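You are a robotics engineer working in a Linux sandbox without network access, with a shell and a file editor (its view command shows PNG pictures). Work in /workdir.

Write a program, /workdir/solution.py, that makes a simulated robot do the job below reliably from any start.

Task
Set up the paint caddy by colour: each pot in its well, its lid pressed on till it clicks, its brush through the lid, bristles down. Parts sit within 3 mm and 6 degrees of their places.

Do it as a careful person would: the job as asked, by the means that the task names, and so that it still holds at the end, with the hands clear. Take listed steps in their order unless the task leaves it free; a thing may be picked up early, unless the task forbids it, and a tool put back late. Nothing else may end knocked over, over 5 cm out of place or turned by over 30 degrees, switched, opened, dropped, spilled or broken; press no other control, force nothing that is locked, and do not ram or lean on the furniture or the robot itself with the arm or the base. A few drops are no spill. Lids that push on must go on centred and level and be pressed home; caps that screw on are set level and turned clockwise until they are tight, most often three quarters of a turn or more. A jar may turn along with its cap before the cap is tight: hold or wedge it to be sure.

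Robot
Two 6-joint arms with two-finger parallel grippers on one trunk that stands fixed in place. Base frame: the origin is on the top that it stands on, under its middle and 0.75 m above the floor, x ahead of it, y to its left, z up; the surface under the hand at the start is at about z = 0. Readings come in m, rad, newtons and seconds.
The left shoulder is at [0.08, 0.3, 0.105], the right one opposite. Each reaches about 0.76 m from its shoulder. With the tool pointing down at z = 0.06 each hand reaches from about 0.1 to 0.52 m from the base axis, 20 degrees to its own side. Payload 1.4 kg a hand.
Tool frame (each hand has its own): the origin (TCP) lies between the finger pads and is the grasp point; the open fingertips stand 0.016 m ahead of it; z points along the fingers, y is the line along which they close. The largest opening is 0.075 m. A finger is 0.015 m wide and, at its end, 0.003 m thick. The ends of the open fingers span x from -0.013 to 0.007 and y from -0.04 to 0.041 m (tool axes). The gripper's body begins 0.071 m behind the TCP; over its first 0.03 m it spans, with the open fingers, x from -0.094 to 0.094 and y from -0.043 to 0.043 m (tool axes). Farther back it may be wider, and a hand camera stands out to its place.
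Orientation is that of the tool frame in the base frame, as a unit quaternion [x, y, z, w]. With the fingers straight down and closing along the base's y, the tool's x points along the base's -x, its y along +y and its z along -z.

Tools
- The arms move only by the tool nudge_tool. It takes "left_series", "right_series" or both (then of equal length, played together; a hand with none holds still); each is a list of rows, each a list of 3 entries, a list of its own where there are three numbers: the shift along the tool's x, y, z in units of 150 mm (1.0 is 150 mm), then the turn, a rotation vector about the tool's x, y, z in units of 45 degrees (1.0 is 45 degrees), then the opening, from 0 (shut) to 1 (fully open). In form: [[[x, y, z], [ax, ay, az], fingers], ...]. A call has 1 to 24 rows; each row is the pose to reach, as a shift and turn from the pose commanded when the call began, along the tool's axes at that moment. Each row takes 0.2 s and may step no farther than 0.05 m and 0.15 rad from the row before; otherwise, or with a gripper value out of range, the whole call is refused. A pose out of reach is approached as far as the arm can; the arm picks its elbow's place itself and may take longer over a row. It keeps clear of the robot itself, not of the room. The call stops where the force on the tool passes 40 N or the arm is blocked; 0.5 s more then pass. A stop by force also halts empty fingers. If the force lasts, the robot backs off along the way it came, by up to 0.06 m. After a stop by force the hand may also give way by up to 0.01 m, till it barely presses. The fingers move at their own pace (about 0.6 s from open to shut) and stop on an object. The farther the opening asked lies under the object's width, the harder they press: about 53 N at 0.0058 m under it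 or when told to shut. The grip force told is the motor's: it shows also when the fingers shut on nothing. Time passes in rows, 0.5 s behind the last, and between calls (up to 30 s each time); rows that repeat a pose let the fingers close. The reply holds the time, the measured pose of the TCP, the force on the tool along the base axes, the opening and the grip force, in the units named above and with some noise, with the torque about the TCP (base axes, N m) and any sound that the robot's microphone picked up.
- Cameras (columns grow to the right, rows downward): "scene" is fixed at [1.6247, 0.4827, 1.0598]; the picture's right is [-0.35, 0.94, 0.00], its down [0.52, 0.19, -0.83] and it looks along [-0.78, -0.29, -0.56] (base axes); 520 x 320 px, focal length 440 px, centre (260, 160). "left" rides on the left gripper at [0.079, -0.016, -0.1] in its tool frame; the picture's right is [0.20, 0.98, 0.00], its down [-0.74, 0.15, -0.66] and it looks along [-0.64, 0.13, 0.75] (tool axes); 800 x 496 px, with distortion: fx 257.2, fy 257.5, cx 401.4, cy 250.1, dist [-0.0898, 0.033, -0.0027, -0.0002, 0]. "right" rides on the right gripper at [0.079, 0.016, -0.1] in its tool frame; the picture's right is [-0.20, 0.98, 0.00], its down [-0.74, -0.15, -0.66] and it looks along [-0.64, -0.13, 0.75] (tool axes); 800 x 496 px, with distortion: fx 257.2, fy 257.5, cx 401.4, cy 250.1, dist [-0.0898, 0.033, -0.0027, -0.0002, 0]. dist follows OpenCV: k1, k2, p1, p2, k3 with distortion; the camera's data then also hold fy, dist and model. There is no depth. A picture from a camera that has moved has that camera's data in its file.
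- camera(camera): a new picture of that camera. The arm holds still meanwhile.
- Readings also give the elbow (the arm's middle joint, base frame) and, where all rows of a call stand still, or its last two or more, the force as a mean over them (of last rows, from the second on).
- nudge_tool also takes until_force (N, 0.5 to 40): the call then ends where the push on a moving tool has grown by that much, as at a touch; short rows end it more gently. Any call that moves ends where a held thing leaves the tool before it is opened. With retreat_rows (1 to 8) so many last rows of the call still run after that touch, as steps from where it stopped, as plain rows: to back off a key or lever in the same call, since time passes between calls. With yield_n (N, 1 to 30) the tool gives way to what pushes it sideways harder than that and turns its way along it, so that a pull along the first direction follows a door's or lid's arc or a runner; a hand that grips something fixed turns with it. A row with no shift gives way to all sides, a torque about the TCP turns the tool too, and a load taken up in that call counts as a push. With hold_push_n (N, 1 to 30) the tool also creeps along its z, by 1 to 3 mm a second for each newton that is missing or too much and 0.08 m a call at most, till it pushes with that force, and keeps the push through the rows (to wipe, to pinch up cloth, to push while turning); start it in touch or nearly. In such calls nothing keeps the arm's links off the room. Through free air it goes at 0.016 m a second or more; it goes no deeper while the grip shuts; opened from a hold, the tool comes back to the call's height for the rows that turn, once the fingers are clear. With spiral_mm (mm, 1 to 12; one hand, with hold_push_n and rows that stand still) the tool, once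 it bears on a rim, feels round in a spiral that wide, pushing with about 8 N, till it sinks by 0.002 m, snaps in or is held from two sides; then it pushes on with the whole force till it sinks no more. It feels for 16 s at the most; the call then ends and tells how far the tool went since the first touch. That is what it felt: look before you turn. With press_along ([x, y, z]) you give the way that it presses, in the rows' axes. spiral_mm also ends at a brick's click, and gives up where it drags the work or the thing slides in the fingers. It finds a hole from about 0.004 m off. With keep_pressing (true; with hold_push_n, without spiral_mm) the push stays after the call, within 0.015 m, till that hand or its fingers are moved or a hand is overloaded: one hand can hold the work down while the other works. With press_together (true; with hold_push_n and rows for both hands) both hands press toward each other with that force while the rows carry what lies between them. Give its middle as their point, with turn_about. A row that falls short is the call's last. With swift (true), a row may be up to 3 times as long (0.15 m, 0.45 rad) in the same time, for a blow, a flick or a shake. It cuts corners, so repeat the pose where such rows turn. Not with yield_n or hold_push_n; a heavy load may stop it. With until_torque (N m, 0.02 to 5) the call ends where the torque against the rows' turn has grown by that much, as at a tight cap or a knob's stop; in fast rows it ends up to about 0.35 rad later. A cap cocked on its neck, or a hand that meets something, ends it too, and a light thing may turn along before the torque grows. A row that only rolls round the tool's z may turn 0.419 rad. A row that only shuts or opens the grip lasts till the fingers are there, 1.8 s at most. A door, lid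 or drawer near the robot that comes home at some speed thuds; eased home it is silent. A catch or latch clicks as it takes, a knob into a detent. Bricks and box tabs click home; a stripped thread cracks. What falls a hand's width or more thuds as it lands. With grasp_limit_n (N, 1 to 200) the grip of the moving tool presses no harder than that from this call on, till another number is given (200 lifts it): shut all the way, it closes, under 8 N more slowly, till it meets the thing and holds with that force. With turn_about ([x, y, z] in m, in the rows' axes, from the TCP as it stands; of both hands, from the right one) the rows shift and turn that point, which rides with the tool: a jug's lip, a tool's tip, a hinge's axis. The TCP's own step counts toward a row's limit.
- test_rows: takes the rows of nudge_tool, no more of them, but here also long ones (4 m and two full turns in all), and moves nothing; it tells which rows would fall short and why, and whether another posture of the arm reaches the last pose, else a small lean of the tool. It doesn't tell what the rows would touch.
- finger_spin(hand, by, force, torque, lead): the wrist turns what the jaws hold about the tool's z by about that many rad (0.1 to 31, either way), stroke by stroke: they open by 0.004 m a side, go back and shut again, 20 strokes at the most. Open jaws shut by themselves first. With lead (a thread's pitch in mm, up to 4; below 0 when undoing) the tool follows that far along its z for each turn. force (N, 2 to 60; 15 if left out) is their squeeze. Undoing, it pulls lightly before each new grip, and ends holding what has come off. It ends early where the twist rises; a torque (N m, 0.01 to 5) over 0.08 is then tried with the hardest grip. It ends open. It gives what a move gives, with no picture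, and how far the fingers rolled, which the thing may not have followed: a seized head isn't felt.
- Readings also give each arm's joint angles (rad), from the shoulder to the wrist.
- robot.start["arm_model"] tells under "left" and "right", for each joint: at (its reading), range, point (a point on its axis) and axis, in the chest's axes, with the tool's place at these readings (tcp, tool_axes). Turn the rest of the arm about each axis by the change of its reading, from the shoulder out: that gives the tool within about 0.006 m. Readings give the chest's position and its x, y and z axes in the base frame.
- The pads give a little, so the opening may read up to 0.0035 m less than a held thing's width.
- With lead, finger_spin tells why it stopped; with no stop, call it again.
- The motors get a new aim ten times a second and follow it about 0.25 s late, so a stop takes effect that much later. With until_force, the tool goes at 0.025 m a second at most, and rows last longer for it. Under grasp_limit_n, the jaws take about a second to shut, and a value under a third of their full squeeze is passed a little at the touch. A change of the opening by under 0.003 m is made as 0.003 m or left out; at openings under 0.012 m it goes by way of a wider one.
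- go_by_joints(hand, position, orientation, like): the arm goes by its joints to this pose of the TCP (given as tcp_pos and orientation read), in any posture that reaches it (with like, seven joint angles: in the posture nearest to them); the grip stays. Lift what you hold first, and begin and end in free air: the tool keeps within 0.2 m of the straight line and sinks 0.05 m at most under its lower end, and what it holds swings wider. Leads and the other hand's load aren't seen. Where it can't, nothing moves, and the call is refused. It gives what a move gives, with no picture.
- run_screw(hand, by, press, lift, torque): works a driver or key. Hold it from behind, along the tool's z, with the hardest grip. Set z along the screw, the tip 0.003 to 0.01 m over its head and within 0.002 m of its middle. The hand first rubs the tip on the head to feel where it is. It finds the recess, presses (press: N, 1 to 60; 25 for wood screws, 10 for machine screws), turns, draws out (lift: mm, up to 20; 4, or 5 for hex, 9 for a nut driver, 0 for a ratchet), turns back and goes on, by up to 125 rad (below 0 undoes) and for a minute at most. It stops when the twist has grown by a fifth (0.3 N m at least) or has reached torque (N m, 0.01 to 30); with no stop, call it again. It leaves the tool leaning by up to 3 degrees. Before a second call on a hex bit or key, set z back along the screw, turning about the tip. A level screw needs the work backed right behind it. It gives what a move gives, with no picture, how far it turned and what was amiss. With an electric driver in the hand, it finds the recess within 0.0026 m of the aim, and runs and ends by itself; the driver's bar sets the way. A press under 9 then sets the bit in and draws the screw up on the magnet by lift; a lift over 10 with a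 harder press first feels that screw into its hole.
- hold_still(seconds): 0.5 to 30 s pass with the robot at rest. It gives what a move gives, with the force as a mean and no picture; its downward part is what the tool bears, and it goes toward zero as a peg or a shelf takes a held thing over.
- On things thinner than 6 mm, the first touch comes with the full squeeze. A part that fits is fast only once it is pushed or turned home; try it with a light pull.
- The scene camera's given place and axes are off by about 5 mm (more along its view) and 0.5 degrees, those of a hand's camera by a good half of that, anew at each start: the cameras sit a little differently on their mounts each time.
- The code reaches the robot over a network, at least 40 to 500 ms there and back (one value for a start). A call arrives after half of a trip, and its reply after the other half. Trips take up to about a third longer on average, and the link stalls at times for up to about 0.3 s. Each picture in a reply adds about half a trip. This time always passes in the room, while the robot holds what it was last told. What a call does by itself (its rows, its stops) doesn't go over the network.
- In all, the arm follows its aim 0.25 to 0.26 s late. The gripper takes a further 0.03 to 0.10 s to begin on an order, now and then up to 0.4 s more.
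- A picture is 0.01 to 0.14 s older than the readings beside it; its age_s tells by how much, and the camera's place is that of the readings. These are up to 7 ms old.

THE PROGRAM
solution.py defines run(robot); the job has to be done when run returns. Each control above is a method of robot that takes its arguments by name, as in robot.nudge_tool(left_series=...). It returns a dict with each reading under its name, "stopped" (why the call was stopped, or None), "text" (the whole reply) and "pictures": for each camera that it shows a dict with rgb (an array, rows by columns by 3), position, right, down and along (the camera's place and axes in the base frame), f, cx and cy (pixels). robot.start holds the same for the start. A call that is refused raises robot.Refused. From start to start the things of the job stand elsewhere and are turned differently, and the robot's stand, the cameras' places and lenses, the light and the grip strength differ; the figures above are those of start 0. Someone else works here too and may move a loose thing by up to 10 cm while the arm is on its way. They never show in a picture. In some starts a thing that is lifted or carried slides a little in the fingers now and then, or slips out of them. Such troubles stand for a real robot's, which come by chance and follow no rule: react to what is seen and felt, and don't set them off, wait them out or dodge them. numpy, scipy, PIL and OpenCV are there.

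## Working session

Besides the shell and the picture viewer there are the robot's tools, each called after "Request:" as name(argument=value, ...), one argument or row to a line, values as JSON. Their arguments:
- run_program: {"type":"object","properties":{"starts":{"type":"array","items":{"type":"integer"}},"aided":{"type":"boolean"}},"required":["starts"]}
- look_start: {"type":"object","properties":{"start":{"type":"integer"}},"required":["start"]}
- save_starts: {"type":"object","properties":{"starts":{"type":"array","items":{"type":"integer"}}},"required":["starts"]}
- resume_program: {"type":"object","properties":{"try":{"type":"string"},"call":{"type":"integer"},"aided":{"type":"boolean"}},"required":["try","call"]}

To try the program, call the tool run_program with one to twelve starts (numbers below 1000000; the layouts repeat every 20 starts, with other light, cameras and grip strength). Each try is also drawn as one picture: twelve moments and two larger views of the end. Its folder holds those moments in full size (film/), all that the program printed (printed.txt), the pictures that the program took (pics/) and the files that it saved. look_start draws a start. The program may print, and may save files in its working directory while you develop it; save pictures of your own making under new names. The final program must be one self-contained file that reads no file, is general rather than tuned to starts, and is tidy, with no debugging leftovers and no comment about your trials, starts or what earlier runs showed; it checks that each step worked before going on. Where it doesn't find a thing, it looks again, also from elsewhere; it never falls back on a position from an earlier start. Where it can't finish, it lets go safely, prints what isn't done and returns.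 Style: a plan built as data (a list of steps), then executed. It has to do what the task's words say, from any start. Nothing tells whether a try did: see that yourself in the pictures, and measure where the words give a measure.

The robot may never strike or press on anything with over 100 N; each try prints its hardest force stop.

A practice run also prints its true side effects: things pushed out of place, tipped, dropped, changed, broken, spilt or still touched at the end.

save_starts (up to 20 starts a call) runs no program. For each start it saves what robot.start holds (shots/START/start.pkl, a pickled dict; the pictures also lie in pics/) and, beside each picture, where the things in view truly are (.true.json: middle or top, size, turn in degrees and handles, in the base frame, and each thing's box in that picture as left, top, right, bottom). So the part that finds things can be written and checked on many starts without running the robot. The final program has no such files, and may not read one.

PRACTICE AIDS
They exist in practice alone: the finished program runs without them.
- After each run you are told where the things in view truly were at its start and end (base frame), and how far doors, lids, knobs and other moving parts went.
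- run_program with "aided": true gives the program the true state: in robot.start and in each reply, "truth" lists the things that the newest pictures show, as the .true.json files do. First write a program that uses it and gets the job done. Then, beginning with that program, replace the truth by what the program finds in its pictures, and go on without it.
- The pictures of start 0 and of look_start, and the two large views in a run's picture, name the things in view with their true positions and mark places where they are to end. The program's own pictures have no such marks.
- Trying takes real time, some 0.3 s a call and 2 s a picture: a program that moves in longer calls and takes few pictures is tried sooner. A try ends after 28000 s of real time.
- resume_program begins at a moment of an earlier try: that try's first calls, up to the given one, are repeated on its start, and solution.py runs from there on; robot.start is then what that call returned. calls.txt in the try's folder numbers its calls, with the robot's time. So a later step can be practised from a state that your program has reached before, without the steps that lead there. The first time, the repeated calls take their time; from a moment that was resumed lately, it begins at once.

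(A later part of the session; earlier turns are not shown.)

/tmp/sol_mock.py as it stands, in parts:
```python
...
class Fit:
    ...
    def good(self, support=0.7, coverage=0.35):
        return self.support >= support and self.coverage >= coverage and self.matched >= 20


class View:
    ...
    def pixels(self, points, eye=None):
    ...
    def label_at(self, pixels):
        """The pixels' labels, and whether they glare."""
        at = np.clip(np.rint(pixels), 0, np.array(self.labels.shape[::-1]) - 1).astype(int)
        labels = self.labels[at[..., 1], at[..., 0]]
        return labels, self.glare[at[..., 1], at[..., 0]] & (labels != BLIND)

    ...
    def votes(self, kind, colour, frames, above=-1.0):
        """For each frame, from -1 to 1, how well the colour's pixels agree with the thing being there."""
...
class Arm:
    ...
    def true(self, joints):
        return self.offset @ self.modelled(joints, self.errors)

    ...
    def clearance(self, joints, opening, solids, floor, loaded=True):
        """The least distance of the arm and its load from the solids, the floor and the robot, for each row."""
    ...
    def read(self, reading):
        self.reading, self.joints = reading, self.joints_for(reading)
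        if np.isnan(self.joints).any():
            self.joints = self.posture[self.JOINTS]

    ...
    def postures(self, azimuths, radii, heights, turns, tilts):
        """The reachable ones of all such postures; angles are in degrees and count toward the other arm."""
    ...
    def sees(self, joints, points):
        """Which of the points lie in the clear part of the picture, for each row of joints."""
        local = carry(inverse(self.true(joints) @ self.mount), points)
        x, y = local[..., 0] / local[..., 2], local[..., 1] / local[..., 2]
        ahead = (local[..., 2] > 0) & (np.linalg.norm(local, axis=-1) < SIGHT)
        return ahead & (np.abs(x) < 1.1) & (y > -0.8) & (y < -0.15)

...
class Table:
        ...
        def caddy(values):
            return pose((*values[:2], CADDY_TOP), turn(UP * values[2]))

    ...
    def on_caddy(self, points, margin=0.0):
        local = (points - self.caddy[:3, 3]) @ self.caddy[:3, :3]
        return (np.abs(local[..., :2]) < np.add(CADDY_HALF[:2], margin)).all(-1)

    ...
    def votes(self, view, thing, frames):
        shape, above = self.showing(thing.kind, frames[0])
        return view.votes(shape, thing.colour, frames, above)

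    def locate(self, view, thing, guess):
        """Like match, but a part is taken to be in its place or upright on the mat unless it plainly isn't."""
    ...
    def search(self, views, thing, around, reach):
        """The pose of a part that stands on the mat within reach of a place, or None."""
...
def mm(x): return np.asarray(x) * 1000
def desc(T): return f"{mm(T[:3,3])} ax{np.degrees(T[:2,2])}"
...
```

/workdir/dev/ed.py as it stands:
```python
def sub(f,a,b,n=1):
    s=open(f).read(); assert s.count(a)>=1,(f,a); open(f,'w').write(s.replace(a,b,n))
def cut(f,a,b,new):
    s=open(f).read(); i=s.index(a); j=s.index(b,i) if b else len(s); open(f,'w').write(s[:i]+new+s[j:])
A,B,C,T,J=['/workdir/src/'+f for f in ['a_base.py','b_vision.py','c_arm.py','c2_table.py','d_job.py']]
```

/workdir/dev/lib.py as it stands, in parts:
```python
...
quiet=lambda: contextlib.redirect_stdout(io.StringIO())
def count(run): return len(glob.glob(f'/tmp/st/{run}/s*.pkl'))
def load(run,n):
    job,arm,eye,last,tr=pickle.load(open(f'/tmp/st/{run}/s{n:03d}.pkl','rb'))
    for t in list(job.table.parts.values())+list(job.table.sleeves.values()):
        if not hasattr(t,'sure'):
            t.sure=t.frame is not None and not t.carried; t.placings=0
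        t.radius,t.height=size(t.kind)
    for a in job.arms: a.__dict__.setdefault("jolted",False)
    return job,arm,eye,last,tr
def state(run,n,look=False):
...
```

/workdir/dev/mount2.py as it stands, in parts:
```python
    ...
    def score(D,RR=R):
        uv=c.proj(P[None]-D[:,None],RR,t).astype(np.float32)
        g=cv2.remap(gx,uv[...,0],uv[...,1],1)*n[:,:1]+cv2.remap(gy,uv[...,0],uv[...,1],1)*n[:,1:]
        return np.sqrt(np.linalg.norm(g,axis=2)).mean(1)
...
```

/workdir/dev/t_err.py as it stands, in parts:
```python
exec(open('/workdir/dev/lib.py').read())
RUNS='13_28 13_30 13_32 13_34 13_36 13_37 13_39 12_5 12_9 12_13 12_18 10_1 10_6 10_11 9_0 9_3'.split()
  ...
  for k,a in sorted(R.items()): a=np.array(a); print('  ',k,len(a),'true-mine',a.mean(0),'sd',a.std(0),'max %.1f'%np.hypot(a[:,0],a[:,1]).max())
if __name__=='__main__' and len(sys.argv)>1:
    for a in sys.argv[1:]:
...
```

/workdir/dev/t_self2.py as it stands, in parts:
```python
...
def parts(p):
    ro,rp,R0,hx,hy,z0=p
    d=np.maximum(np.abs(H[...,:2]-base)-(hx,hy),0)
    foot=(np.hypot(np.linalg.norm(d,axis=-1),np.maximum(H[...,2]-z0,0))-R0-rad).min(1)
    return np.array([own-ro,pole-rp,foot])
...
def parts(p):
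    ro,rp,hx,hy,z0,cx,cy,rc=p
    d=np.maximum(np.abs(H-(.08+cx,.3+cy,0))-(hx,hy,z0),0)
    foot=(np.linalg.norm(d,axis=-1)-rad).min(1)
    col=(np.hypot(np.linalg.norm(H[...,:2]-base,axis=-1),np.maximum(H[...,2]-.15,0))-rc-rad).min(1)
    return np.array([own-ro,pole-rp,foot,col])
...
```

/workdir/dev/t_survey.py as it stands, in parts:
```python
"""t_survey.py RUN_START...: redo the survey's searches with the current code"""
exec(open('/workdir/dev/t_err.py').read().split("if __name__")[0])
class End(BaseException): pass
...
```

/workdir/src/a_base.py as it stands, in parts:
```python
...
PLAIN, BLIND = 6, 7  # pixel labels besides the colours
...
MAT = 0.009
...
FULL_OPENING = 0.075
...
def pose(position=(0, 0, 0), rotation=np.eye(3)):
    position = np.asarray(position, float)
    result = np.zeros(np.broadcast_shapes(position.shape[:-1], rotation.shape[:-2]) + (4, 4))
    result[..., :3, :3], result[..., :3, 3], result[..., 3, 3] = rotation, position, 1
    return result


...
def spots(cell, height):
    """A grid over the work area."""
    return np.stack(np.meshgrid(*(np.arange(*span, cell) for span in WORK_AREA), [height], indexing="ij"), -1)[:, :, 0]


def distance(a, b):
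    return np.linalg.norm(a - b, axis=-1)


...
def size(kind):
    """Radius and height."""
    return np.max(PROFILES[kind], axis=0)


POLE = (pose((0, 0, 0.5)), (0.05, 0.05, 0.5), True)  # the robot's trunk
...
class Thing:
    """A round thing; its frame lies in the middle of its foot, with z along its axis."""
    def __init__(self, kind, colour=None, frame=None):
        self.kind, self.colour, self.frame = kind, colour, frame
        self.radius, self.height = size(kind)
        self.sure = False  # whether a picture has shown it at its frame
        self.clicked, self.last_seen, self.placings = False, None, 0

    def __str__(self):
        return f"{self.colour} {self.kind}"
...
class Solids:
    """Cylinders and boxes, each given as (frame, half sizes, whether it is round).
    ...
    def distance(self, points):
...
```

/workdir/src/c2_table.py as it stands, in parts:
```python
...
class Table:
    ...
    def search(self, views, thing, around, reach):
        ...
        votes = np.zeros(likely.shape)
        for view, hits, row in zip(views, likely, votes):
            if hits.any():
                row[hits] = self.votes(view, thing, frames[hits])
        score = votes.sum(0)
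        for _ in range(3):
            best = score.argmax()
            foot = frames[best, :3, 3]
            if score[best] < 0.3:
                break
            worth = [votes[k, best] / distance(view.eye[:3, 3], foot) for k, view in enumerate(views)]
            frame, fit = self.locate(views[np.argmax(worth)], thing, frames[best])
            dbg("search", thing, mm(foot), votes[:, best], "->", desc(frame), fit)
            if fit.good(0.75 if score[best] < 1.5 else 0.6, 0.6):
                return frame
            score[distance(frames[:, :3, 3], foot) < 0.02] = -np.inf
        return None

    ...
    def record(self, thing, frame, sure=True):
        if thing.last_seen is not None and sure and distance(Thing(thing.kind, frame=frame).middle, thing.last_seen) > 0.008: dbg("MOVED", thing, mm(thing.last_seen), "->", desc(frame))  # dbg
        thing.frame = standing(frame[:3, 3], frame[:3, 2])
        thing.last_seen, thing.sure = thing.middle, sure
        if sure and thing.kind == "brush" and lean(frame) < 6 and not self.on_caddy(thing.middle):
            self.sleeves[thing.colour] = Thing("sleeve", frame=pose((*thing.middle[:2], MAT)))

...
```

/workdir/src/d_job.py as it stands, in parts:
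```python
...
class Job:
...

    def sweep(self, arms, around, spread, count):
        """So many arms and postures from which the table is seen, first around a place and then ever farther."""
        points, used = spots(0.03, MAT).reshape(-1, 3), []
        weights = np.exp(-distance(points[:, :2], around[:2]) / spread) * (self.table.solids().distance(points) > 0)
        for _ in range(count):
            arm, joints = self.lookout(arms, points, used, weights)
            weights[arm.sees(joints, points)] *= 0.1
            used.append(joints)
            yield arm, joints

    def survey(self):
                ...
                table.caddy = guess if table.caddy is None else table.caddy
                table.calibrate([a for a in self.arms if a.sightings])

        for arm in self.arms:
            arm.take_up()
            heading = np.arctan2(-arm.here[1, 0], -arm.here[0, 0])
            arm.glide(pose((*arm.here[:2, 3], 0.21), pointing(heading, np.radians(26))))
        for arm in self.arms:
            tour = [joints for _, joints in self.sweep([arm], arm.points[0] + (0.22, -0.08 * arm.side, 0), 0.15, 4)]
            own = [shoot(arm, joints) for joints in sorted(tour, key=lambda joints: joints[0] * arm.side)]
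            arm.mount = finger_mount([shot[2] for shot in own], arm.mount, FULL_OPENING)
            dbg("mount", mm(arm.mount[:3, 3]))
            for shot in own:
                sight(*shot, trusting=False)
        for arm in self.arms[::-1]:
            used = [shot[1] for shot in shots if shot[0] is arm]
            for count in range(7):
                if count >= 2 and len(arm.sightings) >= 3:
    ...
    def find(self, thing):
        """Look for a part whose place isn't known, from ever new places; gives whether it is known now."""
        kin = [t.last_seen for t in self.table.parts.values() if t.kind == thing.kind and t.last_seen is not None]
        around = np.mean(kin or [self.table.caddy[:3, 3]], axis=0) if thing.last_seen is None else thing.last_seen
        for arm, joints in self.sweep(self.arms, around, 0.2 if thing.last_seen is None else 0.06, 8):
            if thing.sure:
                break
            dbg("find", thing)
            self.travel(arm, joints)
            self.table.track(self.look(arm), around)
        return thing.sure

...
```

View /workdir/runs/016_start201/film.png

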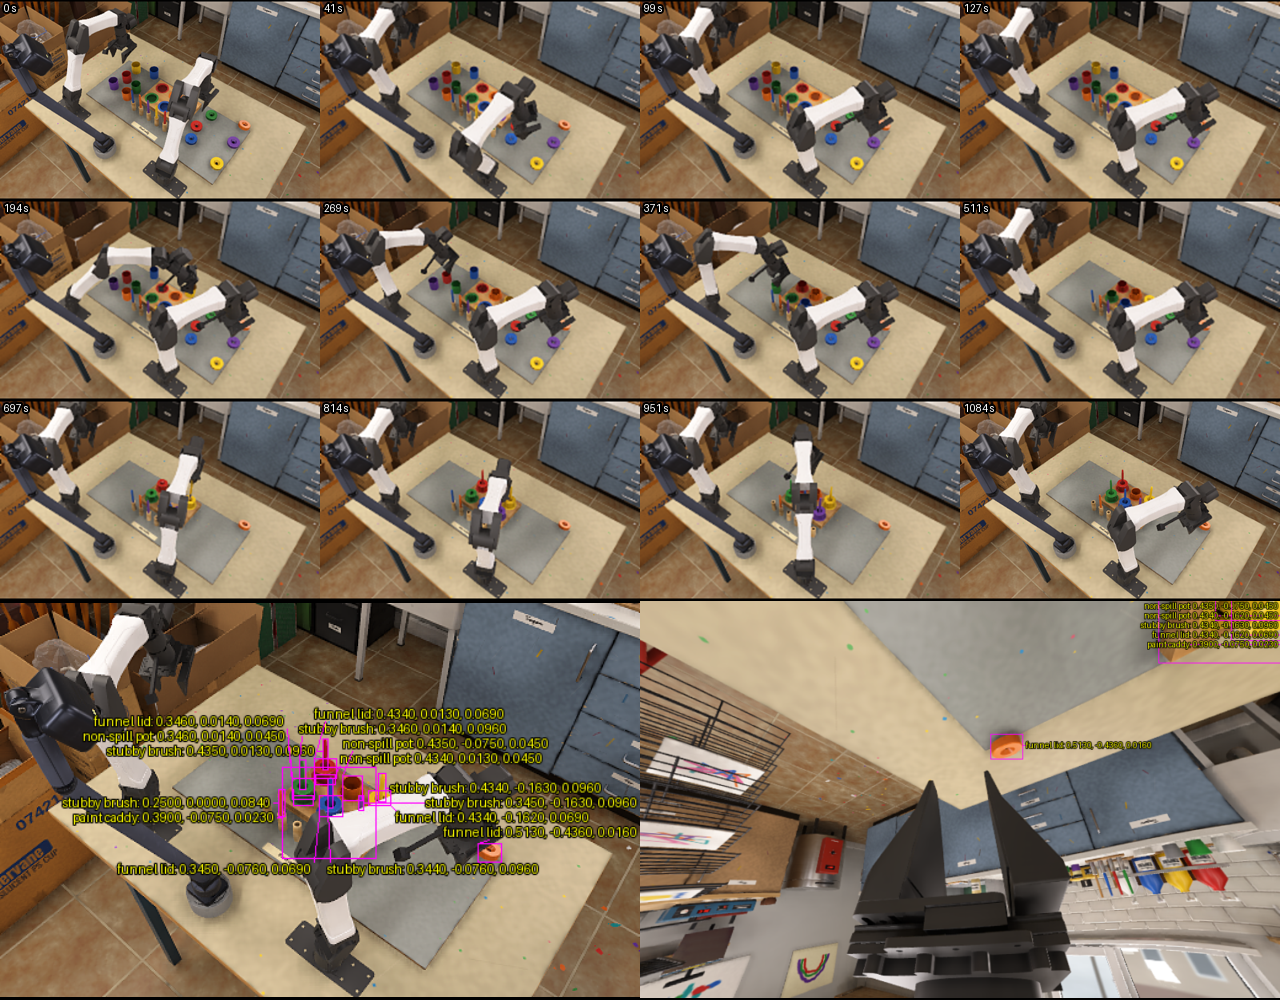

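```bash
cd /workdir && export OMP_NUM_THREADS=1 && head -30 dev/replay.py; (for r in 16_201 16_215 16_200 16_218 16_203 16_202; do python3 dev/replay.py $r own > /tmp/r_$r.txt 2>&1; done &) ; for r in 16_210 16_204 16_206 16_207 16_217 16_213; do python3 dev/replay.py $r own > /tmp/r_$r.txt 2>&1; done; tail -qn1 /tmp/r_16_*.txt
```

```text
"""replay.py RUN_START [own] [prof] [ov]: feed a run's replies to its own solution.py (own) or the current one; states go to /tmp/st/RUN_START, overlays to /tmp/ov"""
import sys,pickle,glob,os,numpy as np,cv2,shutil
run=glob.glob("/workdir/runs/%03d_start%s"%(int(sys.argv[1].split("_")[0]),(sys.argv[1].split("_")+["*"])[1]))[0]
start,log=pickle.load(open(run+'/log.pkl','rb'))
pics=sorted((f for f in glob.glob(run+'/pics/*.png') if not os.path.basename(f).startswith('000')),key=lambda f:int(os.path.basename(f).split('_')[0]))
class End(BaseException): pass
LAST={}
class Robot:
    replay=True
    class Refused(Exception): pass
    def __init__(s): s.start=start; s.i=0; s.p=0
    def __getattr__(s,name):
        def call(**kw):
            if s.i>=len(log): raise End('log ends')
            n,k,r=log[s.i]; s.i+=1
            if n!=name: raise End(f'diverged at {s.i}: {name} for {n}')
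            if n=='camera':
                LAST.update(meta=list(r['pictures'].values())[0],path=pics[s.p])
                r=dict(r); r['pictures']={c:dict(p,rgb=cv2.imread(pics[s.p])[...,::-1]) for c,p in r['pictures'].items()}; s.p+=1
            return r
        return call
path=run+'/solution.py' if 'own' in sys.argv else '/workdir/solution.py'
G={}; exec(compile(open(path).read(),path,'exec'),G)
G['checkpoint']=lambda *a,**k:None
if 'ov' in sys.argv:
    shutil.rmtree('/tmp/ov',ignore_errors=True); os.makedirs('/tmp/ov'); G['KEEP_DIR']='/tmp/ov'
if 'prof' not in sys.argv:
    D='/tmp/st/'+sys.argv[1]; shutil.rmtree(D,ignore_errors=True); os.makedirs(D)
    _pic=G['Arm'].picture; _ji=G['Job'].__init__; J=[]
    def ji(self,r): J.append(self); _ji(self,r)
Still running in the background as job /tmp/bash_jobs.1000/c61f8117679f (pid 10191).
```

```bash
cd /workdir && export OMP_NUM_THREADS=1 && tail -qn1 /tmp/r_16_*.txt | cut -c1-100; cat > dev/t_o.py <<'EOF'
exec(open('/workdir/dev/t_err.py').read().split("if __name__")[0])
run=sys.argv[1]; ims=[]; P=np.array([float(x) for x in sys.argv[2].split(',')])
PAL=np.array([(0,0,255),(0,140,255),(0,255,255),(0,200,0),(255,0,0),(200,0,160),(128,128,128),(0,0,0)],np.uint8)
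for n in map(int,sys.argv[3:]):
    job,arm,v=state(run,n,'only'); T=job.table
    c=v.pixels(P[None])[0].astype(int); s=3
    if not(40<c[0]<760 and 30<c[1]<400): print(n,'out'); continue
    sl=np.s_[c[1]-30:c[1]+30,c[0]-40:c[0]+40]
    im=np.clip(v.image[sl][...,::-1],0,255).astype(np.uint8); lb=PAL[v.labels[sl]]; lb[v.glare[sl]&(v.labels[sl]==PLAIN)]=255
    im=cv2.resize(np.vstack([im,lb]),None,fx=s,fy=s,interpolation=0); cv2.putText(im,str(n),(3,20),0,.6,(0,0,0),2); ims.append(im)
    hsv=cv2.cvtColor(v.image/255,cv2.COLOR_RGB2HSV)
    print(n,'%.2f'%distance(v.eye[:3,3],P),[hsv[c[1]+dy,c[0]+dx].round(2).tolist() for dx,dy in((-13,0),(13,0),(0,-9))])
while len(ims)%6: ims.append(0*ims[0])
cv2.imwrite('v.png',np.vstack([np.hstack(ims[i:i+6]) for i in range(0,len(ims),6)]))
EOF
python3 dev/t_o.py 16_201 0.513,-0.438,0.016 14 15 16 17 18 19 20 21 51 52 53 54 55 56 | cut -c1-200 | sed 's/\(\.[0-9][0-9]\)[0-9]*/\1/g'
```

```text
real 126 cpu 116 sim 864
real 153 cpu 139 sim 1084
[336 p57 525s] hover blue lid [-10.   -0.1  56.3] ax[1.3 0.7] 
real 147 cpu 132 sim 1118
real 134 cpu 123 sim 956
real 130 cpu 118 sim 992
real 128 cpu 113 sim 852
real 136 cpu 123 sim 1049
real 131 cpu 118 sim 841
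real 148 cpu 135 sim 1116
real 120 cpu 107 sim 797
real 142 cpu 125 sim 823
14 0.45 [[23.70, 0.83, 0.74], [26.48, 0.54, 0.86], [22.87, 0.87, 0.63]]
15 0.57 [[22.65, 0.87, 0.43], [23.70, 0.47, 0.63], [21.23, 0.75, 0.34]]
16 0.36 [[30.39, 0.46, 0.89], [30.20, 0.43, 0.88], [24.54, 0.67, 0.87]]
17 0.76 [[8.65, 0.07, 0.56], [43.43, 0.11, 0.61], [224.53, 0.10, 0.49]]
18 0.51 [[22.59, 0.83, 0.75], [42.81, 0.10, 0.89], [22.37, 0.85, 0.74]]
19 0.53 [[16.82, 0.5, 0.86], [21.80, 0.51, 0.87], [22.19, 0.85, 0.58]]
20 0.84 [[10.67, 0.11, 0.70], [49.02, 0.85, 0.68], [221.77, 0.14, 0.52]]
21 0.60 [[21.54, 0.74, 0.58], [35.97, 0.15, 0.62], [231.99, 0.07, 0.46]]
51 0.45 [[23.29, 0.81, 0.79], [28.97, 0.50, 0.87], [22.27, 0.86, 0.64]]
52 0.65 [[21.95, 0.69, 0.56], [36.36, 0.12, 0.62], [224.44, 0.09, 0.44]]
53 0.36 [[30.85, 0.44, 0.89], [30.46, 0.43, 0.88], [25.97, 0.61, 0.88]]
54 0.84 [[7.42, 0.14, 0.68], [50.13, 0.85, 0.67], [218.52, 0.11, 0.49]]
55 out
56 0.53 [[22.93, 0.82, 0.75], [28.52, 0.34, 0.87], [18.13, 0.46, 0.5]]
```

View /workdir/v.png

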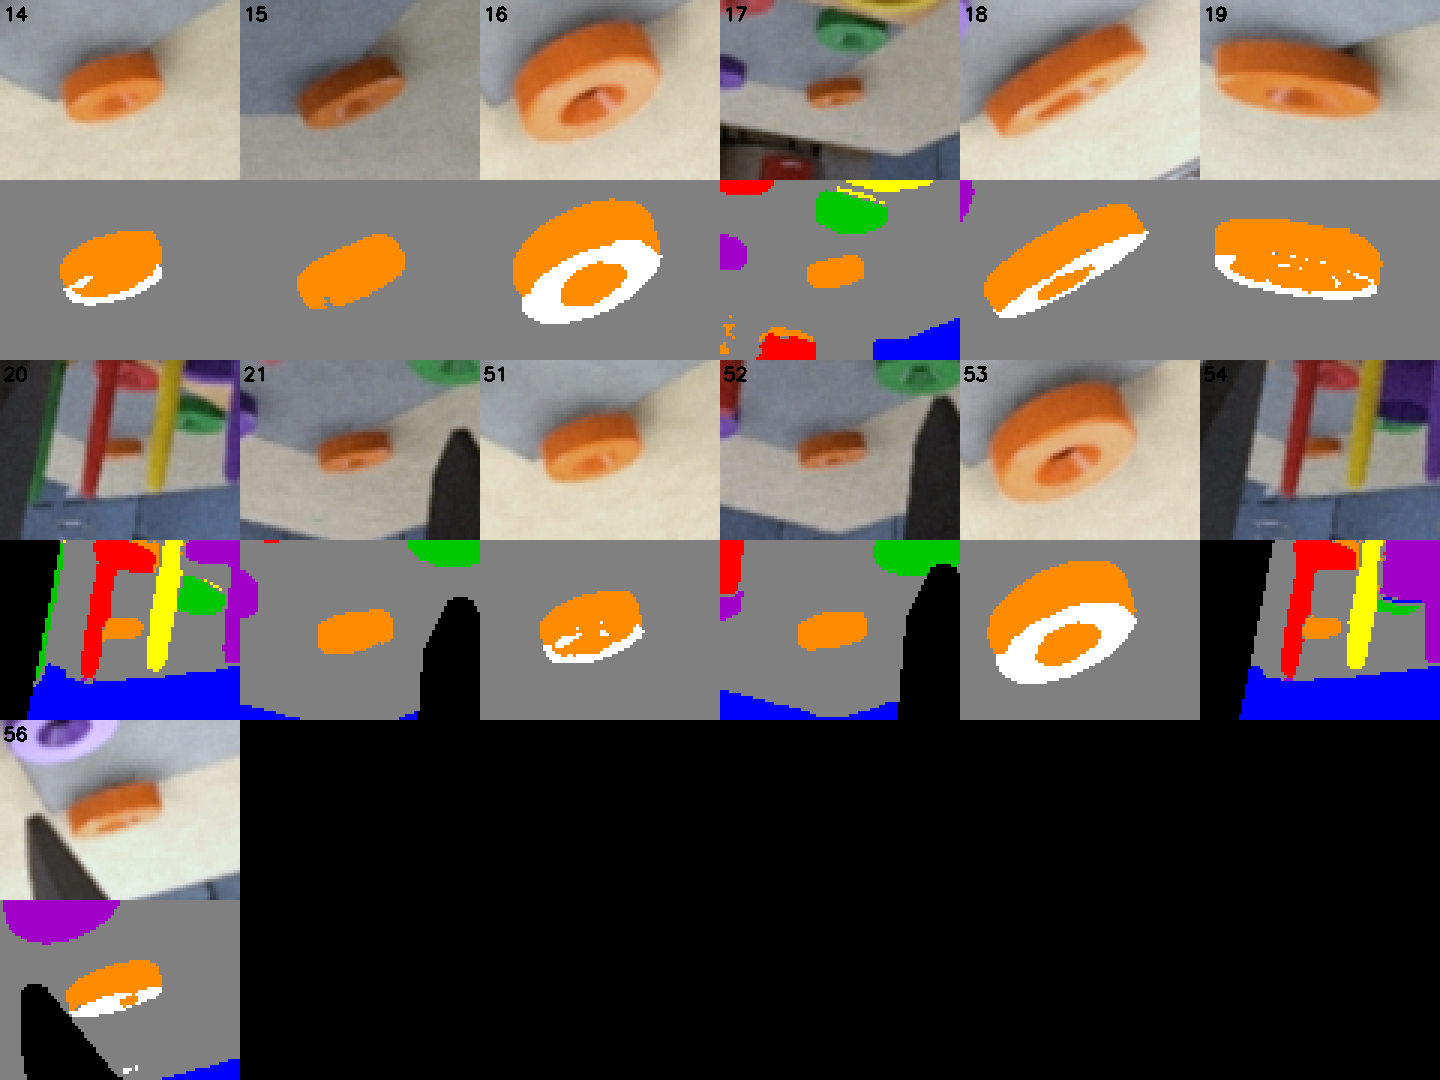

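```bash
cd /workdir && export OMP_NUM_THREADS=1 && cat > /tmp/a.py <<'EOF'
exec(open('/workdir/dev/t_err.py').read().split("if __name__")[0])
P=np.array([.513,-.438,MAT])
for n in list(range(1,22))+[53]:
    job,arm,v=state('16_201',n,'only' if n>13 else False); T=job.table; t=T.parts['lid','orange']
    if n<=13:
        j=load('16_201',14)[0]; a=[a for a in j.arms if a.name==arm.name][0]; v.eye=a.true(arm.joints)@a.mount; T=j.table;t=T.parts['lid','orange']
    feet=spots(0.004,MAT).reshape(-1,3); feet=feet[distance(feet,P)<.04]
    vo=T.votes(v,t,pose(feet)); k=vo.argmax()
    if vo[k]<=0: continue
    f,fit=T.locate(v,t,pose(feet[k]))
    print(n,'%.2f'%distance(v.eye[:3,3],P),mm(feet[k]),'%.2f'%vo[k],desc(f),fit)
EOF
python3 /tmp/a.py
```

```text
3 0.60 [ 512. -440.    9.] 0.25 [ 508.5 -443.9    5.6] ax[13.7  2.2] <57 s0.81 c1.00>
4 0.78 [ 492. -420.    9.] 0.19 [ 494.2 -423.6    8.6] ax[ 0. -0.] <29 s0.72 c0.57>
5 0.64 [ 508. -440.    9.] 0.25 [ 504.8 -439.7    3.4] ax[12.7 -4. ] <29 s0.88 c0.47>
7 0.46 [ 504. -440.    9.] 0.12 [ 505.1 -444.     3.6] ax[15.6  0.1] <70 s1.00 c1.00>
9 0.60 [ 508. -436.    9.] 0.25 [ 506.  -439.9    5.8] ax[15.2  0.6] <67 s0.96 c1.00>
12 0.60 [ 508. -444.    9.] 0.12 [ 511.9 -445.4    8.8] ax[ 0. -0.] <29 s0.41 c1.00>
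13 0.64 [ 508. -436.    9.] 0.44 [ 505.5 -439.5    6.2] ax[14.7  0.4] <70 s1.00 c1.00>
14 0.45 [ 508. -436.    9.] 0.25 [ 506.4 -441.2    5.7] ax[15.7  0.1] <68 s0.97 c1.00>
15 0.57 [ 500. -436.    9.] 0.38 [ 502.8 -439.4    9.4] ax[14.8  0.4] <69 s0.99 c1.00>
16 0.36 [ 508. -444.    9.] 0.12 [ 507.1 -443.6    4.4] ax[15.3  0.4] <69 s0.99 c1.00>
17 0.77 [ 500. -432.    9.] 0.38 [ 502.  -434.8    9.7] ax[13.4 -0.4] <70 s1.00 c1.00>
18 0.51 [ 500. -440.    9.] 0.06 [ 502.1 -441.6    3.4] ax[15.6  0.1] <69 s0.99 c1.00>
19 0.53 [ 500. -432.    9.] 0.25 [ 502.5 -437.7    8.2] ax[15.5  0.6] <68 s0.97 c1.00>
20 0.84 [ 484. -424.    9.] 0.12 [ 483.8 -424.    11.7] ax[15.1 -5.3] <34 s1.00 c0.49>
21 0.61 [ 508. -440.    9.] 0.38 [ 506.2 -443.3    6.4] ax[14.7  0.3] <70 s1.00 c1.00>
53 0.36 [ 504. -444.    9.] 0.06 [ 506.2 -444.5    4.5] ax[14.9  0.2] <70 s1.00 c1.00>
```

```bash
cd /workdir && export OMP_NUM_THREADS=1 && rm -rf /tmp/src_old && cp -r src /tmp/src_old && python3 - <<'EOF'
exec(open('dev/ed.py').read())
sub(T,"""            if score[best] < 0.3:
                break
            worth = [votes[k, best] / distance(view.eye[:3, 3], foot) for k, view in enumerate(views)]
""","""            if score[best] < -0.2:
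                break
            worth = [(likely[k, best] + votes[k, best]) / distance(view.eye[:3, 3], foot)
                     for k, view in enumerate(views)]
""")
sub(T,"if fit.good(0.75 if score[best] < 1.5 else 0.6, 0.6):","if fit.good(np.interp(score[best], (0.2, 0.4, 1.4, 1.5), (0.9, 0.75, 0.75, 0.6)), 0.6):")
EOF
cat > dev/t_false.py <<'EOF'
"""t_false.py RUNS: forget each part in turn and search it in each picture"""
exec(open('/workdir/dev/t_err.py').read().split("if __name__")[0])
from collections import Counter
C=Counter(); t0=time.time()
for run in sys.argv[1:]:
    for n in range(14,count(run)+1,5):
        job,arm,v=state(run,n,True); T=job.table
        for t in T.parts.values():
            if t.frame is None or t is arm.held or not t.sure or t.clicked: continue
            f0=t.frame; m0=t.middle; t.frame=None
            with quiet(): f=T.search([v],t,T.caddy[:3,3],np.inf)
            t.frame=f0
            vis=distance(m0,v.eye[:3,3])<.44 and not T.on_caddy(m0) and v.label_at(v.pixels(m0[None]))[0][0]!=BLIND
            if f is None: C[t.kind,'missed' if vis else 'none']+=1
            elif distance(Thing(t.kind,frame=f).middle,m0)<.025: C[t.kind,'right']+=1
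            else: C[t.kind,'WRONG']+=1; print(run,n,t,mm(m0),'->',desc(f),flush=True)
print(sorted(C.items()),time.time()-t0)
EOF
R="16_201 16_217 15_113 13_39 16_213 15_110"; (SRC=/tmp/src_old timeout 570 python3 dev/t_false.py $R > /tmp/f_old.txt 2>&1 &) ; timeout 570 python3 dev/t_false.py $R > /tmp/f_new.txt 2>&1; cat /tmp/f_old.txt; echo; cat /tmp/f_new.txt
```

```text
16_201 29 orange brush [251.2  -0.1  83.7] -> [438.9 269.6   9.2] ax[ 0. -0.]
16_201 89 red brush [435.6   9.7  95.6] -> [491.   63.2   9.1] ax[ 0. -0.]
16_201 94 red brush [435.6   9.7  95.6] -> [486.9  59.7   9.1] ax[ 0. -0.]
16_201 99 yellow brush [ 432.  -166.6   95.6] -> [ 471.2 -174.1    9. ] ax[ 0. -0.]
16_201 104 yellow brush [ 432.  -166.6   95.6] -> [ 470.5 -173.8    9. ] ax[ 0. -0.]
16_201 109 red brush [435.6   9.7  95.6] -> [495.8  32.6   9.2] ax[ 0. -0.]
16_201 129 yellow brush [ 432.  -166.6   95.6] -> [ 458.7 -164.7    9. ] ax[-0.  0.]
16_217 29 blue brush [245.4  58.6  83.6] -> [ 527.7 -363.5    8.8] ax[-0.  0.]
16_217 79 orange brush [433.  -59.   95.6] -> [ 471.1 -113.1    9.1] ax[-0. -0.]
16_217 79 yellow brush [ 435.4 -147.1   95.6] -> [ 468.9 -215.5    9.1] ax[-0. -0.]
16_217 84 red brush [430.4  30.6  95.6] -> [475.   79.6   9.1] ax[ 0. -0.]
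16_217 84 orange brush [433.  -59.   95.6] -> [476.6 -33.8   9. ] ax[ 0. -0.]
16_217 89 yellow brush [ 435.4 -147.1   95.6] -> [ 483.5 -152.8    9. ] ax[ 0. -0.]
16_217 94 red brush [430.4  30.6  95.6] -> [482.3  53.6   9.1] ax[ 0. -0.]
15_113 104 red brush [432.6 -36.   95.6] -> [458.9 -12.7   9. ] ax[-0. -0.]
13_39 39 blue brush [251.5  51.9  83.5] -> [ 585.2 -160.8    8.9] ax[-0. -0.]
13_39 64 yellow brush [ 434.6 -161.7   95.6] -> [ 451.6 -194.     9. ] ax[-0. -0.]
13_39 74 yellow brush [ 434.6 -161.7   95.6] -> [ 463.8 -159.4    9. ] ax[-0.  0.]
16_213 29 orange brush [247.4 -51.3  83.7] -> [424.9 268.3   9. ] ax[-0.  0.]
16_213 84 red brush [432.6 -37.   95.6] -> [458.  -13.1   9. ] ax[-0.  0.]
16_213 89 orange brush [ 432.9 -124.1   95.6] -> [ 456.  -119.3    9. ] ax[-0. -0.]
16_213 94 yellow brush [ 433.7 -212.6   95.6] -> [ 457.1 -227.7    9. ] ax[-0. -0.]
16_213 99 yellow brush [ 433.7 -212.6   95.6] -> [ 457.8 -228.     9. ] ax[-0. -0.]
15_110 49 orange brush [243.8  96.9  83.6] -> [427.2 362.1   9.1] ax[ 0. -0.]
15_110 54 orange brush [243.8  96.9  83.6] -> [249.3 126.2   9. ] ax[ 0. -0.]
15_110 54 purple brush [241.2  44.5  83.7] -> [247.6  71.1   9. ] ax[ 0. -0.]
15_110 74 orange brush [423.2  15.8  95.5] -> [465.    9.6   9. ] ax[0. 0.]
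15_110 74 yellow brush [419.5 -72.3  95.5] -> [460.8 -92.6   9. ] ax[-0. -0.]
15_110 79 red brush [426.3 104.   95.6] -> [469.4 100.1   9. ] ax[0. 0.]
15_110 79 orange brush [423.2  15.8  95.5] -> [464.9  -3.2   9. ] ax[0. 0.]
15_110 84 orange brush [423.2  15.8  95.5] -> [450.4  15.9   9. ] ax[ 0. -0.]
15_110 84 yellow brush [419.5 -72.3  95.5] -> [446.9 -87.3   9. ] ax[-0. -0.]
15_110 94 yellow brush [419.5 -72.3  95.5] -> [458.4 -85.3   9. ] ax[0. 0.]
15_110 99 red brush [426.3 104.   95.6] -> [463.2 118.9   9. ] ax[ 0. -0.]
[(('brush', 'WRONG'), 34), (('brush', 'missed'), 42), (('brush', 'none'), 520), (('brush', 'right'), 56), (('lid', 'missed'), 26), (('lid', 'none'), 192), (('lid', 'right'), 63), (('pot', 'missed'), 5), (('pot', 'none'), 626), (('pot', 'right'), 35)] 196.00881052017212

16_201 29 orange brush [251.2  -0.1  83.7] -> [438.9 269.6   9.2] ax[ 0. -0.]
16_201 89 red brush [435.6   9.7  95.6] -> [491.   63.2   9.1] ax[ 0. -0.]
16_201 94 red brush [435.6   9.7  95.6] -> [486.9  59.7   9.1] ax[ 0. -0.]
16_201 99 yellow brush [ 432.  -166.6   95.6] -> [ 471.2 -174.1    9. ] ax[ 0. -0.]
16_201 104 yellow brush [ 432.  -166.6   95.6] -> [ 470.5 -173.8    9. ] ax[ 0. -0.]
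16_201 109 red brush [435.6   9.7  95.6] -> [495.8  32.6   9.2] ax[ 0. -0.]
16_201 129 yellow brush [ 432.  -166.6   95.6] -> [ 458.7 -164.7    9. ] ax[-0.  0.]
16_201 129 green brush [346.8  11.5  95.6] -> [369.4  40.    9. ] ax[ 0. -0.]
16_217 29 blue brush [245.4  58.6  83.6] -> [ 527.7 -363.5    8.8] ax[-0.  0.]
16_217 79 orange brush [433.  -59.   95.6] -> [ 471.1 -113.1    9.1] ax[-0. -0.]
16_217 79 yellow brush [ 435.4 -147.1   95.6] -> [ 468.9 -215.5    9.1] ax[-0. -0.]
16_217 84 red brush [430.4  30.6  95.6] -> [475.   79.6   9.1] ax[ 0. -0.]
16_217 84 orange brush [433.  -59.   95.6] -> [476.6 -33.8   9. ] ax[ 0. -0.]
16_217 89 yellow brush [ 435.4 -147.1   95.6] -> [ 483.5 -152.8    9. ] ax[ 0. -0.]
16_217 94 red brush [430.4  30.6  95.6] -> [482.3  53.6   9.1] ax[ 0. -0.]
15_113 104 red brush [432.6 -36.   95.6] -> [458.9 -12.7   9. ] ax[-0. -0.]
15_113 104 orange brush [ 432.5 -124.4   95.6] -> [ 457.8 -112.6    9. ] ax[-0. -0.]
15_113 109 red brush [432.6 -36.   95.6] -> [458.2 -20.1   9. ] ax[-0.  0.]
15_113 129 red brush [432.6 -36.   95.6] -> [447.9 -11.9   9. ] ax[-0.  0.]
13_39 39 blue brush [251.5  51.9  83.5] -> [ 585.2 -160.8    8.9] ax[-0. -0.]
13_39 64 orange brush [434.8 -73.5  95.7] -> [454.  -95.9   9. ] ax[-0.  0.]
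13_39 64 yellow brush [ 434.6 -161.7   95.6] -> [ 451.6 -194.     9. ] ax[-0. -0.]
13_39 69 orange brush [434.8 -73.5  95.7] -> [456.  -66.6   9. ] ax[-0. -0.]
13_39 74 orange brush [434.8 -73.5  95.7] -> [475.9 -55.    9. ] ax[ 0. -0.]
13_39 74 yellow brush [ 434.6 -161.7   95.6] -> [ 463.8 -159.4    9. ] ax[-0.  0.]
13_39 74 green brush [347.4  13.8  95.6] -> [370.3  42.7   9. ] ax[ 0. -0.]
16_213 29 orange brush [247.4 -51.3  83.7] -> [424.9 268.3   9. ] ax[-0.  0.]
16_213 84 red brush [432.6 -37.   95.6] -> [458.  -13.1   9. ] ax[-0.  0.]
16_213 84 orange brush [ 432.9 -124.1   95.6] -> [ 457.2 -111.8    9. ] ax[-0. -0.]
16_213 89 red brush [432.6 -37.   95.6] -> [456.5 -21.3   9. ] ax[ 0. -0.]
16_213 89 orange brush [ 432.9 -124.1   95.6] -> [ 456.  -119.3    9. ] ax[-0. -0.]
16_213 94 yellow brush [ 433.7 -212.6   95.6] -> [ 457.1 -227.7    9. ] ax[-0. -0.]
16_213 99 yellow brush [ 433.7 -212.6   95.6] -> [ 457.8 -228.     9. ] ax[-0. -0.]
15_110 49 orange brush [243.8  96.9  83.6] -> [427.2 362.1   9.1] ax[ 0. -0.]
15_110 54 orange brush [243.8  96.9  83.6] -> [249.3 126.2   9. ] ax[ 0. -0.]
15_110 54 purple brush [241.2  44.5  83.7] -> [247.6  71.1   9. ] ax[ 0. -0.]
15_110 74 orange brush [423.2  15.8  95.5] -> [465.    9.6   9. ] ax[0. 0.]
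15_110 74 yellow brush [419.5 -72.3  95.5] -> [460.8 -92.6   9. ] ax[-0. -0.]
15_110 79 red brush [426.3 104.   95.6] -> [469.4 100.1   9. ] ax[0. 0.]
15_110 79 orange brush [423.2  15.8  95.5] -> [464.9  -3.2   9. ] ax[0. 0.]
15_110 84 orange brush [423.2  15.8  95.5] -> [450.4  15.9   9. ] ax[ 0. -0.]
15_110 84 yellow brush [419.5 -72.3  95.5] -> [446.9 -87.3   9. ] ax[-0. -0.]
15_110 94 yellow brush [419.5 -72.3  95.5] -> [458.4 -85.3   9. ] ax[0. 0.]
15_110 99 red brush [426.3 104.   95.6] -> [463.2 118.9   9. ] ax[ 0. -0.]
[(('brush', 'WRONG'), 44), (('brush', 'missed'), 39), (('brush', 'none'), 502), (('brush', 'right'), 67), (('lid', 'missed'), 27), (('lid', 'none'), 191), (('lid', 'right'), 63), (('pot', 'missed'), 5), (('pot', 'none'), 626), (('pot', 'right'), 35)] 229.87640404701233
```

```bash
cd /workdir && export OMP_NUM_THREADS=1 && python3 - <<'EOF'
exec(open('dev/ed.py').read())
sub(A,"""        self.clicked, self.last_seen, self.placings = False, None, 0
""","""        self.clicked, self.last_seen, self.placings = False, None, 0
        self.sought_from = []  # the postures from which it has been looked for since it was last seen
""")
sub(T,"thing.last_seen, thing.sure = thing.middle, sure","thing.last_seen, thing.sure, thing.sought_from = thing.middle, sure, []")
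sub(J,'''    def sweep(self, arms, around, spread, count):
        """So many arms and postures from which the table is seen, first around a place and then ever farther."""
        points, used = spots(0.03, MAT).reshape(-1, 3), []
''','''    def sweep(self, arms, around, spread, count, used):
        """So many arms and unused postures that show the table, first around a place and then ever farther."""
        points = spots(0.03, MAT).reshape(-1, 3)
''')
sub(J,"""            tour = [joints for _, joints in self.sweep([arm], arm.points[0] + (0.22, -0.08 * arm.side, 0), 0.15, 4)]
""","""            ahead = arm.points[0] + (0.22, -0.08 * arm.side, 0)
            tour = [joints for _, joints in self.sweep([arm], ahead, 0.15, 4, [])]
""")
sub(J,"self.sweep(self.arms, around, 0.2 if thing.last_seen is None else 0.06, 8):","self.sweep(self.arms, around, 0.2 if thing.last_seen is None else 0.06, 8, thing.sought_from):")
sub('dev/lib.py',"        t.radius,t.height=size(t.kind)\n","        t.radius,t.height=size(t.kind); t.__dict__.setdefault('sought_from',[])\n")
EOF
cat > /tmp/a.py <<'EOF'
exec(open('/workdir/dev/t_err.py').read().split("if __name__")[0])
P=np.array([.513,-.438,MAT])
for n in [14,16,51,53]:
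    job,arm,v=state('16_201',n,'only'); T=job.table; t=T.parts['lid','orange']
    print(n,desc(T.search([v],t,P,np.inf)) if T.search([v],t,P,np.inf) is not None else None)
used=[]
kin=np.mean([x.last_seen for x in T.parts.values() if x.kind=='lid' and x.last_seen is not None],axis=0)
pts=spots(.03,MAT).reshape(-1,3); seen=np.zeros(len(pts),int)
for k in range(3):
    for a,j in job.sweep(job.arms,kin,.2,8,used):
        seen+=a.sees(j,pts); print(k,a.name,mm(a.true(j)[:3,3]).round(),a.sees(j,P[None]))
    print('\n'.join(''.join(str(min(x,9)) for x in r[::-1]) for r in seen.reshape(spots(.03,MAT).shape[:2])[::-1]))
EOF
python3 /tmp/a.py
```

```text
[0 p14 0s] search orange lid [ 508. -436.    9.] [0.2] -> [ 506.4 -441.2    5.7] ax[15.7  0.1] <68 s0.97 c1.00>
[0 p14 0s] search orange lid [ 508. -436.    9.] [0.2] -> [ 506.4 -441.2    5.7] ax[15.7  0.1] <68 s0.97 c1.00>
14 [ 506.4 -441.2    5.7] ax[15.7  0.1]
[0 p16 0s] search orange lid [ 508. -444.    9.] [0.1] -> [ 507.1 -443.6    4.4] ax[15.3  0.4] <69 s0.99 c1.00>
[0 p16 0s] search orange lid [ 508. -444.    9.] [0.1] -> [ 507.1 -443.6    4.4] ax[15.3  0.4] <69 s0.99 c1.00>
16 [ 507.1 -443.6    4.4] ax[15.3  0.4]
[0 p51 0s] search orange lid [ 504. -436.    9.] [0.1] -> [ 504.5 -441.3    6.5] ax[15.   0.2] <70 s1.00 c1.00>
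[0 p51 0s] search orange lid [ 504. -436.    9.] [0.1] -> [ 504.5 -441.3    6.5] ax[15.   0.2] <70 s1.00 c1.00>
51 [ 504.5 -441.3    6.5] ax[15.   0.2]
[0 p53 0s] search orange lid [ 504. -444.    9.] [0.1] -> [ 506.2 -444.5    4.5] ax[14.9  0.2] <70 s1.00 c1.00>
[0 p53 0s] search orange lid [ 504. -444.    9.] [0.1] -> [ 506.2 -444.5    4.5] ax[14.9  0.2] <70 s1.00 c1.00>
53 [ 506.2 -444.5    4.5] ax[14.9  0.2]Traceback (most recent call last):
  File "/tmp/a.py", line 10, in <module>
    for a,j in job.sweep(job.arms,kin,.2,8,used):
               ~~~~~~~~~^^^^^^^^^^^^^^^^^^^^^^^^
  File "/tmp/lib_src1.py", line 1109, in sweep
    arm, joints = self.lookout(arms, points, used, weights)
                  ~~~~~~~~~~~~^^^^^^^^^^^^^^^^^^^^^^^^^^^^^
  File "/tmp/lib_src1.py", line 1096, in lookout
    joints = self.lookouts[arm]
             ~~~~~~~~~~~~~^^^^^
TypeError: 'NoneType' object is not subscriptable
```

```bash
cd /workdir && export OMP_NUM_THREADS=1 && python3 - <<'EOF'
s=open('/tmp/a.py').read()
s=s.replace("for n in [14,16,51,53]:","for n in [16]:").replace("used=[]\n","""used=[]; job.lookouts={}
for arm in job.arms:
    joints = arm.postures(range(-60, 101, 16), np.arange(0.14, 0.5, 0.05), [0.21], (-40, 0, 40), (-6, 14, 29))
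    job.lookouts[arm] = joints[arm.clearance(joints, FULL_OPENING, Solids([POLE]), 0.17) > 0.015]
""")
open('/tmp/a.py','w').write(s)
EOF
python3 /tmp/a.py | tail -n +4
```

```text
0 right [ 250. -287.  210.] [False]
0 right [ 360. -460.  210.] [ True]
0 left [ 225. -108.  210.] [False]
0 left [295. 129. 210.] [False]
0 right [416. -41. 210.] [False]
0 right [ 130. -421.  210.] [False]
0 left [ 80. 111. 210.] [False]
0 right [ 448. -507.  210.] [ True]
000000000000000112221111111111122222222221111
000000000000001112222111111111232222222222211
000000000000000112222221111123322222222222221
000000000000000012222222112223333322222222222
000000000000000011112222211222332212112222222
000000000000000001111111211123333212221111111
000000000000000001111111110123333212233111111
000000000000000000111111110012322212223211111
000000000000001111211111111011222212222322111
000000000000011111122211111111122221222232211
000000000000011111122222111111112221222221211
000000000000011111112222211111111221222221121
000000000000011111112222221111111121122222110
000000000000001111111222222111111121122222111
000000000000000111111222222111111111122222111
000000000000000001111122222211111110122222111
000000000000000000011122221211111100012222111
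000000000000000000001112221221111100001111111
000000000000000000000011211221111000001111111
1 right [ 228. -389.  210.] [False]
1 left [187. -15. 210.] [False]
1 right [ 404. -483.  210.] [False]
1 right [ 426. -167.  210.] [False]
1 left [146. 190. 210.] [False]
1 right [ 228. -389.  210.] [ True]
1 left [ 225. -108.  210.] [False]
1 left [ 106. -138.  210.] [False]
000000000000000112221222222222233333322332222
000000000000001112223222222222343333322333322
000000000000000112233332222234433334322333332
000000000000000012333333223334444433333333333
000000000000000011223555533433443434333433333
000000000000000002234444542234544324443442222
000000000001111112223333332345554323455344322
000000000001111111333333332344544323445444432
000000000001112222334333334344444423444555433
000000000001122222244533344444344452444465533
000000000001122222233454344444435553444454542
000000000000022222223344344444544554444454442
000000000000012222223334432223443343333344331
000000000000001222222333433222333343233334332
000000000000000112222333333223332222133333332
000000000000000001222233343323332221133333232
000000000000000000022233332333332211023333221
000000000000000000002223331343332211012222221
000000000000000000000022321343332111012222211
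2 right [ 200. -290.  210.] [False]
2 right [ 255. -638.  210.] [False]
2 left [ 80. 111. 210.] [False]
2 right [ 499. -269.  210.] [False]
2 right [ 155. -465.  210.] [False]
2 right [ 499. -269.  210.] [ True]
2 left [169.  31. 210.] [False]
2 right [ 155. -465.  210.] [False]
000000000000000112221223333333455554433432222
000000000000001112223233333333465544433433322
000000000000000112233343333345544445433443332
000000000000000012333344334445445544445554444
000000000000000011223666644533443545555654444
000000000000000002234555653235655445665663333
000000000001111123334555433456665546798565443
000000000001112222444554453455666545778776554
000000000001123333445445556555666645666777755
000000000001123333355655566665466674666686866
000000000001123333344576567666546775666677775
000000000000022333334456677666755676666677664
000000000000012223334456654334654454555576553
000000000000001222222455655433443343355556554
000000000000000112222444555434442222133555554
000000000000000001222344454434442221133455454
000000000000000000023344443433332211023444443
000000000000000000003334442443332211013333343
000000000000000000001133432443332111013333322
```

```bash
cd /workdir && python3 - <<'EOF'
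exec(open('dev/ed.py').read())
sub(J,"""        for arm, joints in self.sweep(self.arms, around, 0.2 if thing.last_seen is None else 0.06, 8, thing.sought_from):
""","""        spread = (0.2 if thing.last_seen is None else 0.06) * (1 + len(thing.sought_from) / 8)
        for arm, joints in self.sweep(self.arms, around, spread, 8, thing.sought_from):
""")
EOF
for d in runs/016_*; do echo "== $d $(grep -c 'placed .* brush' $d/dbg.txt) placings, blocked $(grep -c BLOCKED $d/dbg.txt)"; grep -B1 "placed .* home False" $d/dbg.txt | grep check | cut -c1-120; grep BLOCKED $d/dbg.txt | cut -c1-100; done
```

```text
== runs/016_start200 6 placings, blocked 0
== runs/016_start201 7 placings, blocked 0
[469 p84 741s] check red brush [-2.3 -0.8 -0.2] ax[2.5 0.8] <65 s1.00 c0.86>
[503 p90 780s] check purple brush [ 2.6 -0.5 -0. ] ax[-3.3  0.1] <60 s1.00 c0.78>
[575 p100 855s] check blue brush [ 1.9 -0.8 -0. ] ax[-2.5  1.2] <60 s1.00 c0.78>
== runs/016_start202 10 placings, blocked 2
[502 p80 731s] check red brush [ 1.9  0.1 -0. ] ax[-2.1  0.6] <49 s0.82 c0.79>
[550 p85 779s] check red brush [ 1.5 -0.6 -0.1] ax[-1.8  1.1] <53 s0.87 c0.79>
[629 p95 863s] check purple brush [-1.3  1.7 -0.1] ax[ 2.  -1.5] <65 s1.00 c0.86>
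[672 p100 906s] check purple brush [ 2.9 -1.6  0. ] ax[-3.8  2. ] <63 s1.00 c0.82>
[306 p52 473s] left 10.5 purple lid BLOCKED
[374 p62 576s] left 11.8 green lid BLOCKED
== runs/016_start203 9 placings, blocked 1
[557 p90 884s] check purple brush [ 3.  -0.3  0. ] ax[-3.8  0.1] <59 s1.00 c0.77>
[598 p95 931s] check purple brush [-1.4  0.3 -0. ] ax[ 1.7 -0.9] <61 s1.00 c0.79>
[670 p105 1017s] check blue brush [ 2.  -0.5 -0. ] ax[-2.7  1.1] <59 s1.00 c0.77>
[743 p115 1106s] check green brush [-0.4 -1.5 -0. ] ax[1.4 0.8] <61 s1.00 c0.79>
[373 p63 640s] left 12.3 blue lid BLOCKED
== runs/016_start204 7 placings, blocked 0
[488 p77 767s] check red brush [ 1.6 -0.5 -0. ] ax[-1.6  1.7] <61 s1.00 c0.79>
== runs/016_start206 8 placings, blocked 1
[496 p82 762s] check red brush [-2.  -0.5 -0.1] ax[2.2 0.8] <64 s1.00 c0.83>
[538 p87 808s] check red brush [3.3 3.  0. ] ax[-4.8 -2.8] <63 s1.00 c0.81>
[349 p60 570s] left 11.7 blue lid BLOCKED
== runs/016_start207 7 placings, blocked 1
[448 p75 641s] check orange brush [ 1.8  0.1 -0.1] ax[-2.8  1.1] <62 s1.00 c0.79>
[338 p58 504s] left 11.4 blue lid BLOCKED
== runs/016_start210 8 placings, blocked 0
[424 p71 744s] check orange brush [-1.6  0.4  0. ] ax[ 2.3 -0.9] <55 s0.87 c0.83>
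[495 p81 845s] check red brush [ 1.5 -0.3 -0.1] ax[-1.8  0.7] <45 s0.74 c0.79>
[531 p87 895s] check purple brush [-0.6  1.8 -0. ] ax[ 1.7 -1.2] <63 s1.00 c0.82>
== runs/016_start213 7 placings, blocked 0
[608 p96 798s] check green brush [ 1.5  1.9 -0. ] ax[-2.3 -1.9] <59 s1.00 c0.77>
== runs/016_start215 9 placings, blocked 1
[508 p83 805s] check orange brush [0.5 1.9 0. ] ax[-0.5 -3.2] <61 s1.00 c0.79>
[577 p93 888s] check red brush [-1.7 -0.6 -0.1] ax[2.  0.7] <64 s0.98 c0.84>
[617 p98 934s] check red brush [3.5 3.2 0.1] ax[-4.7 -3.6] <61 s0.97 c0.82>
[130 p28 252s] left 18.6 purple pot BLOCKED
== runs/016_start217 6 placings, blocked 1
[303 p54 449s] left 10.3 purple lid BLOCKED
== runs/016_start218 7 placings, blocked 0
[565 p89 742s] check orange brush [ 2.1 -1.1  0. ] ax[-3.1  0.9] <60 s1.00 c0.78>
```

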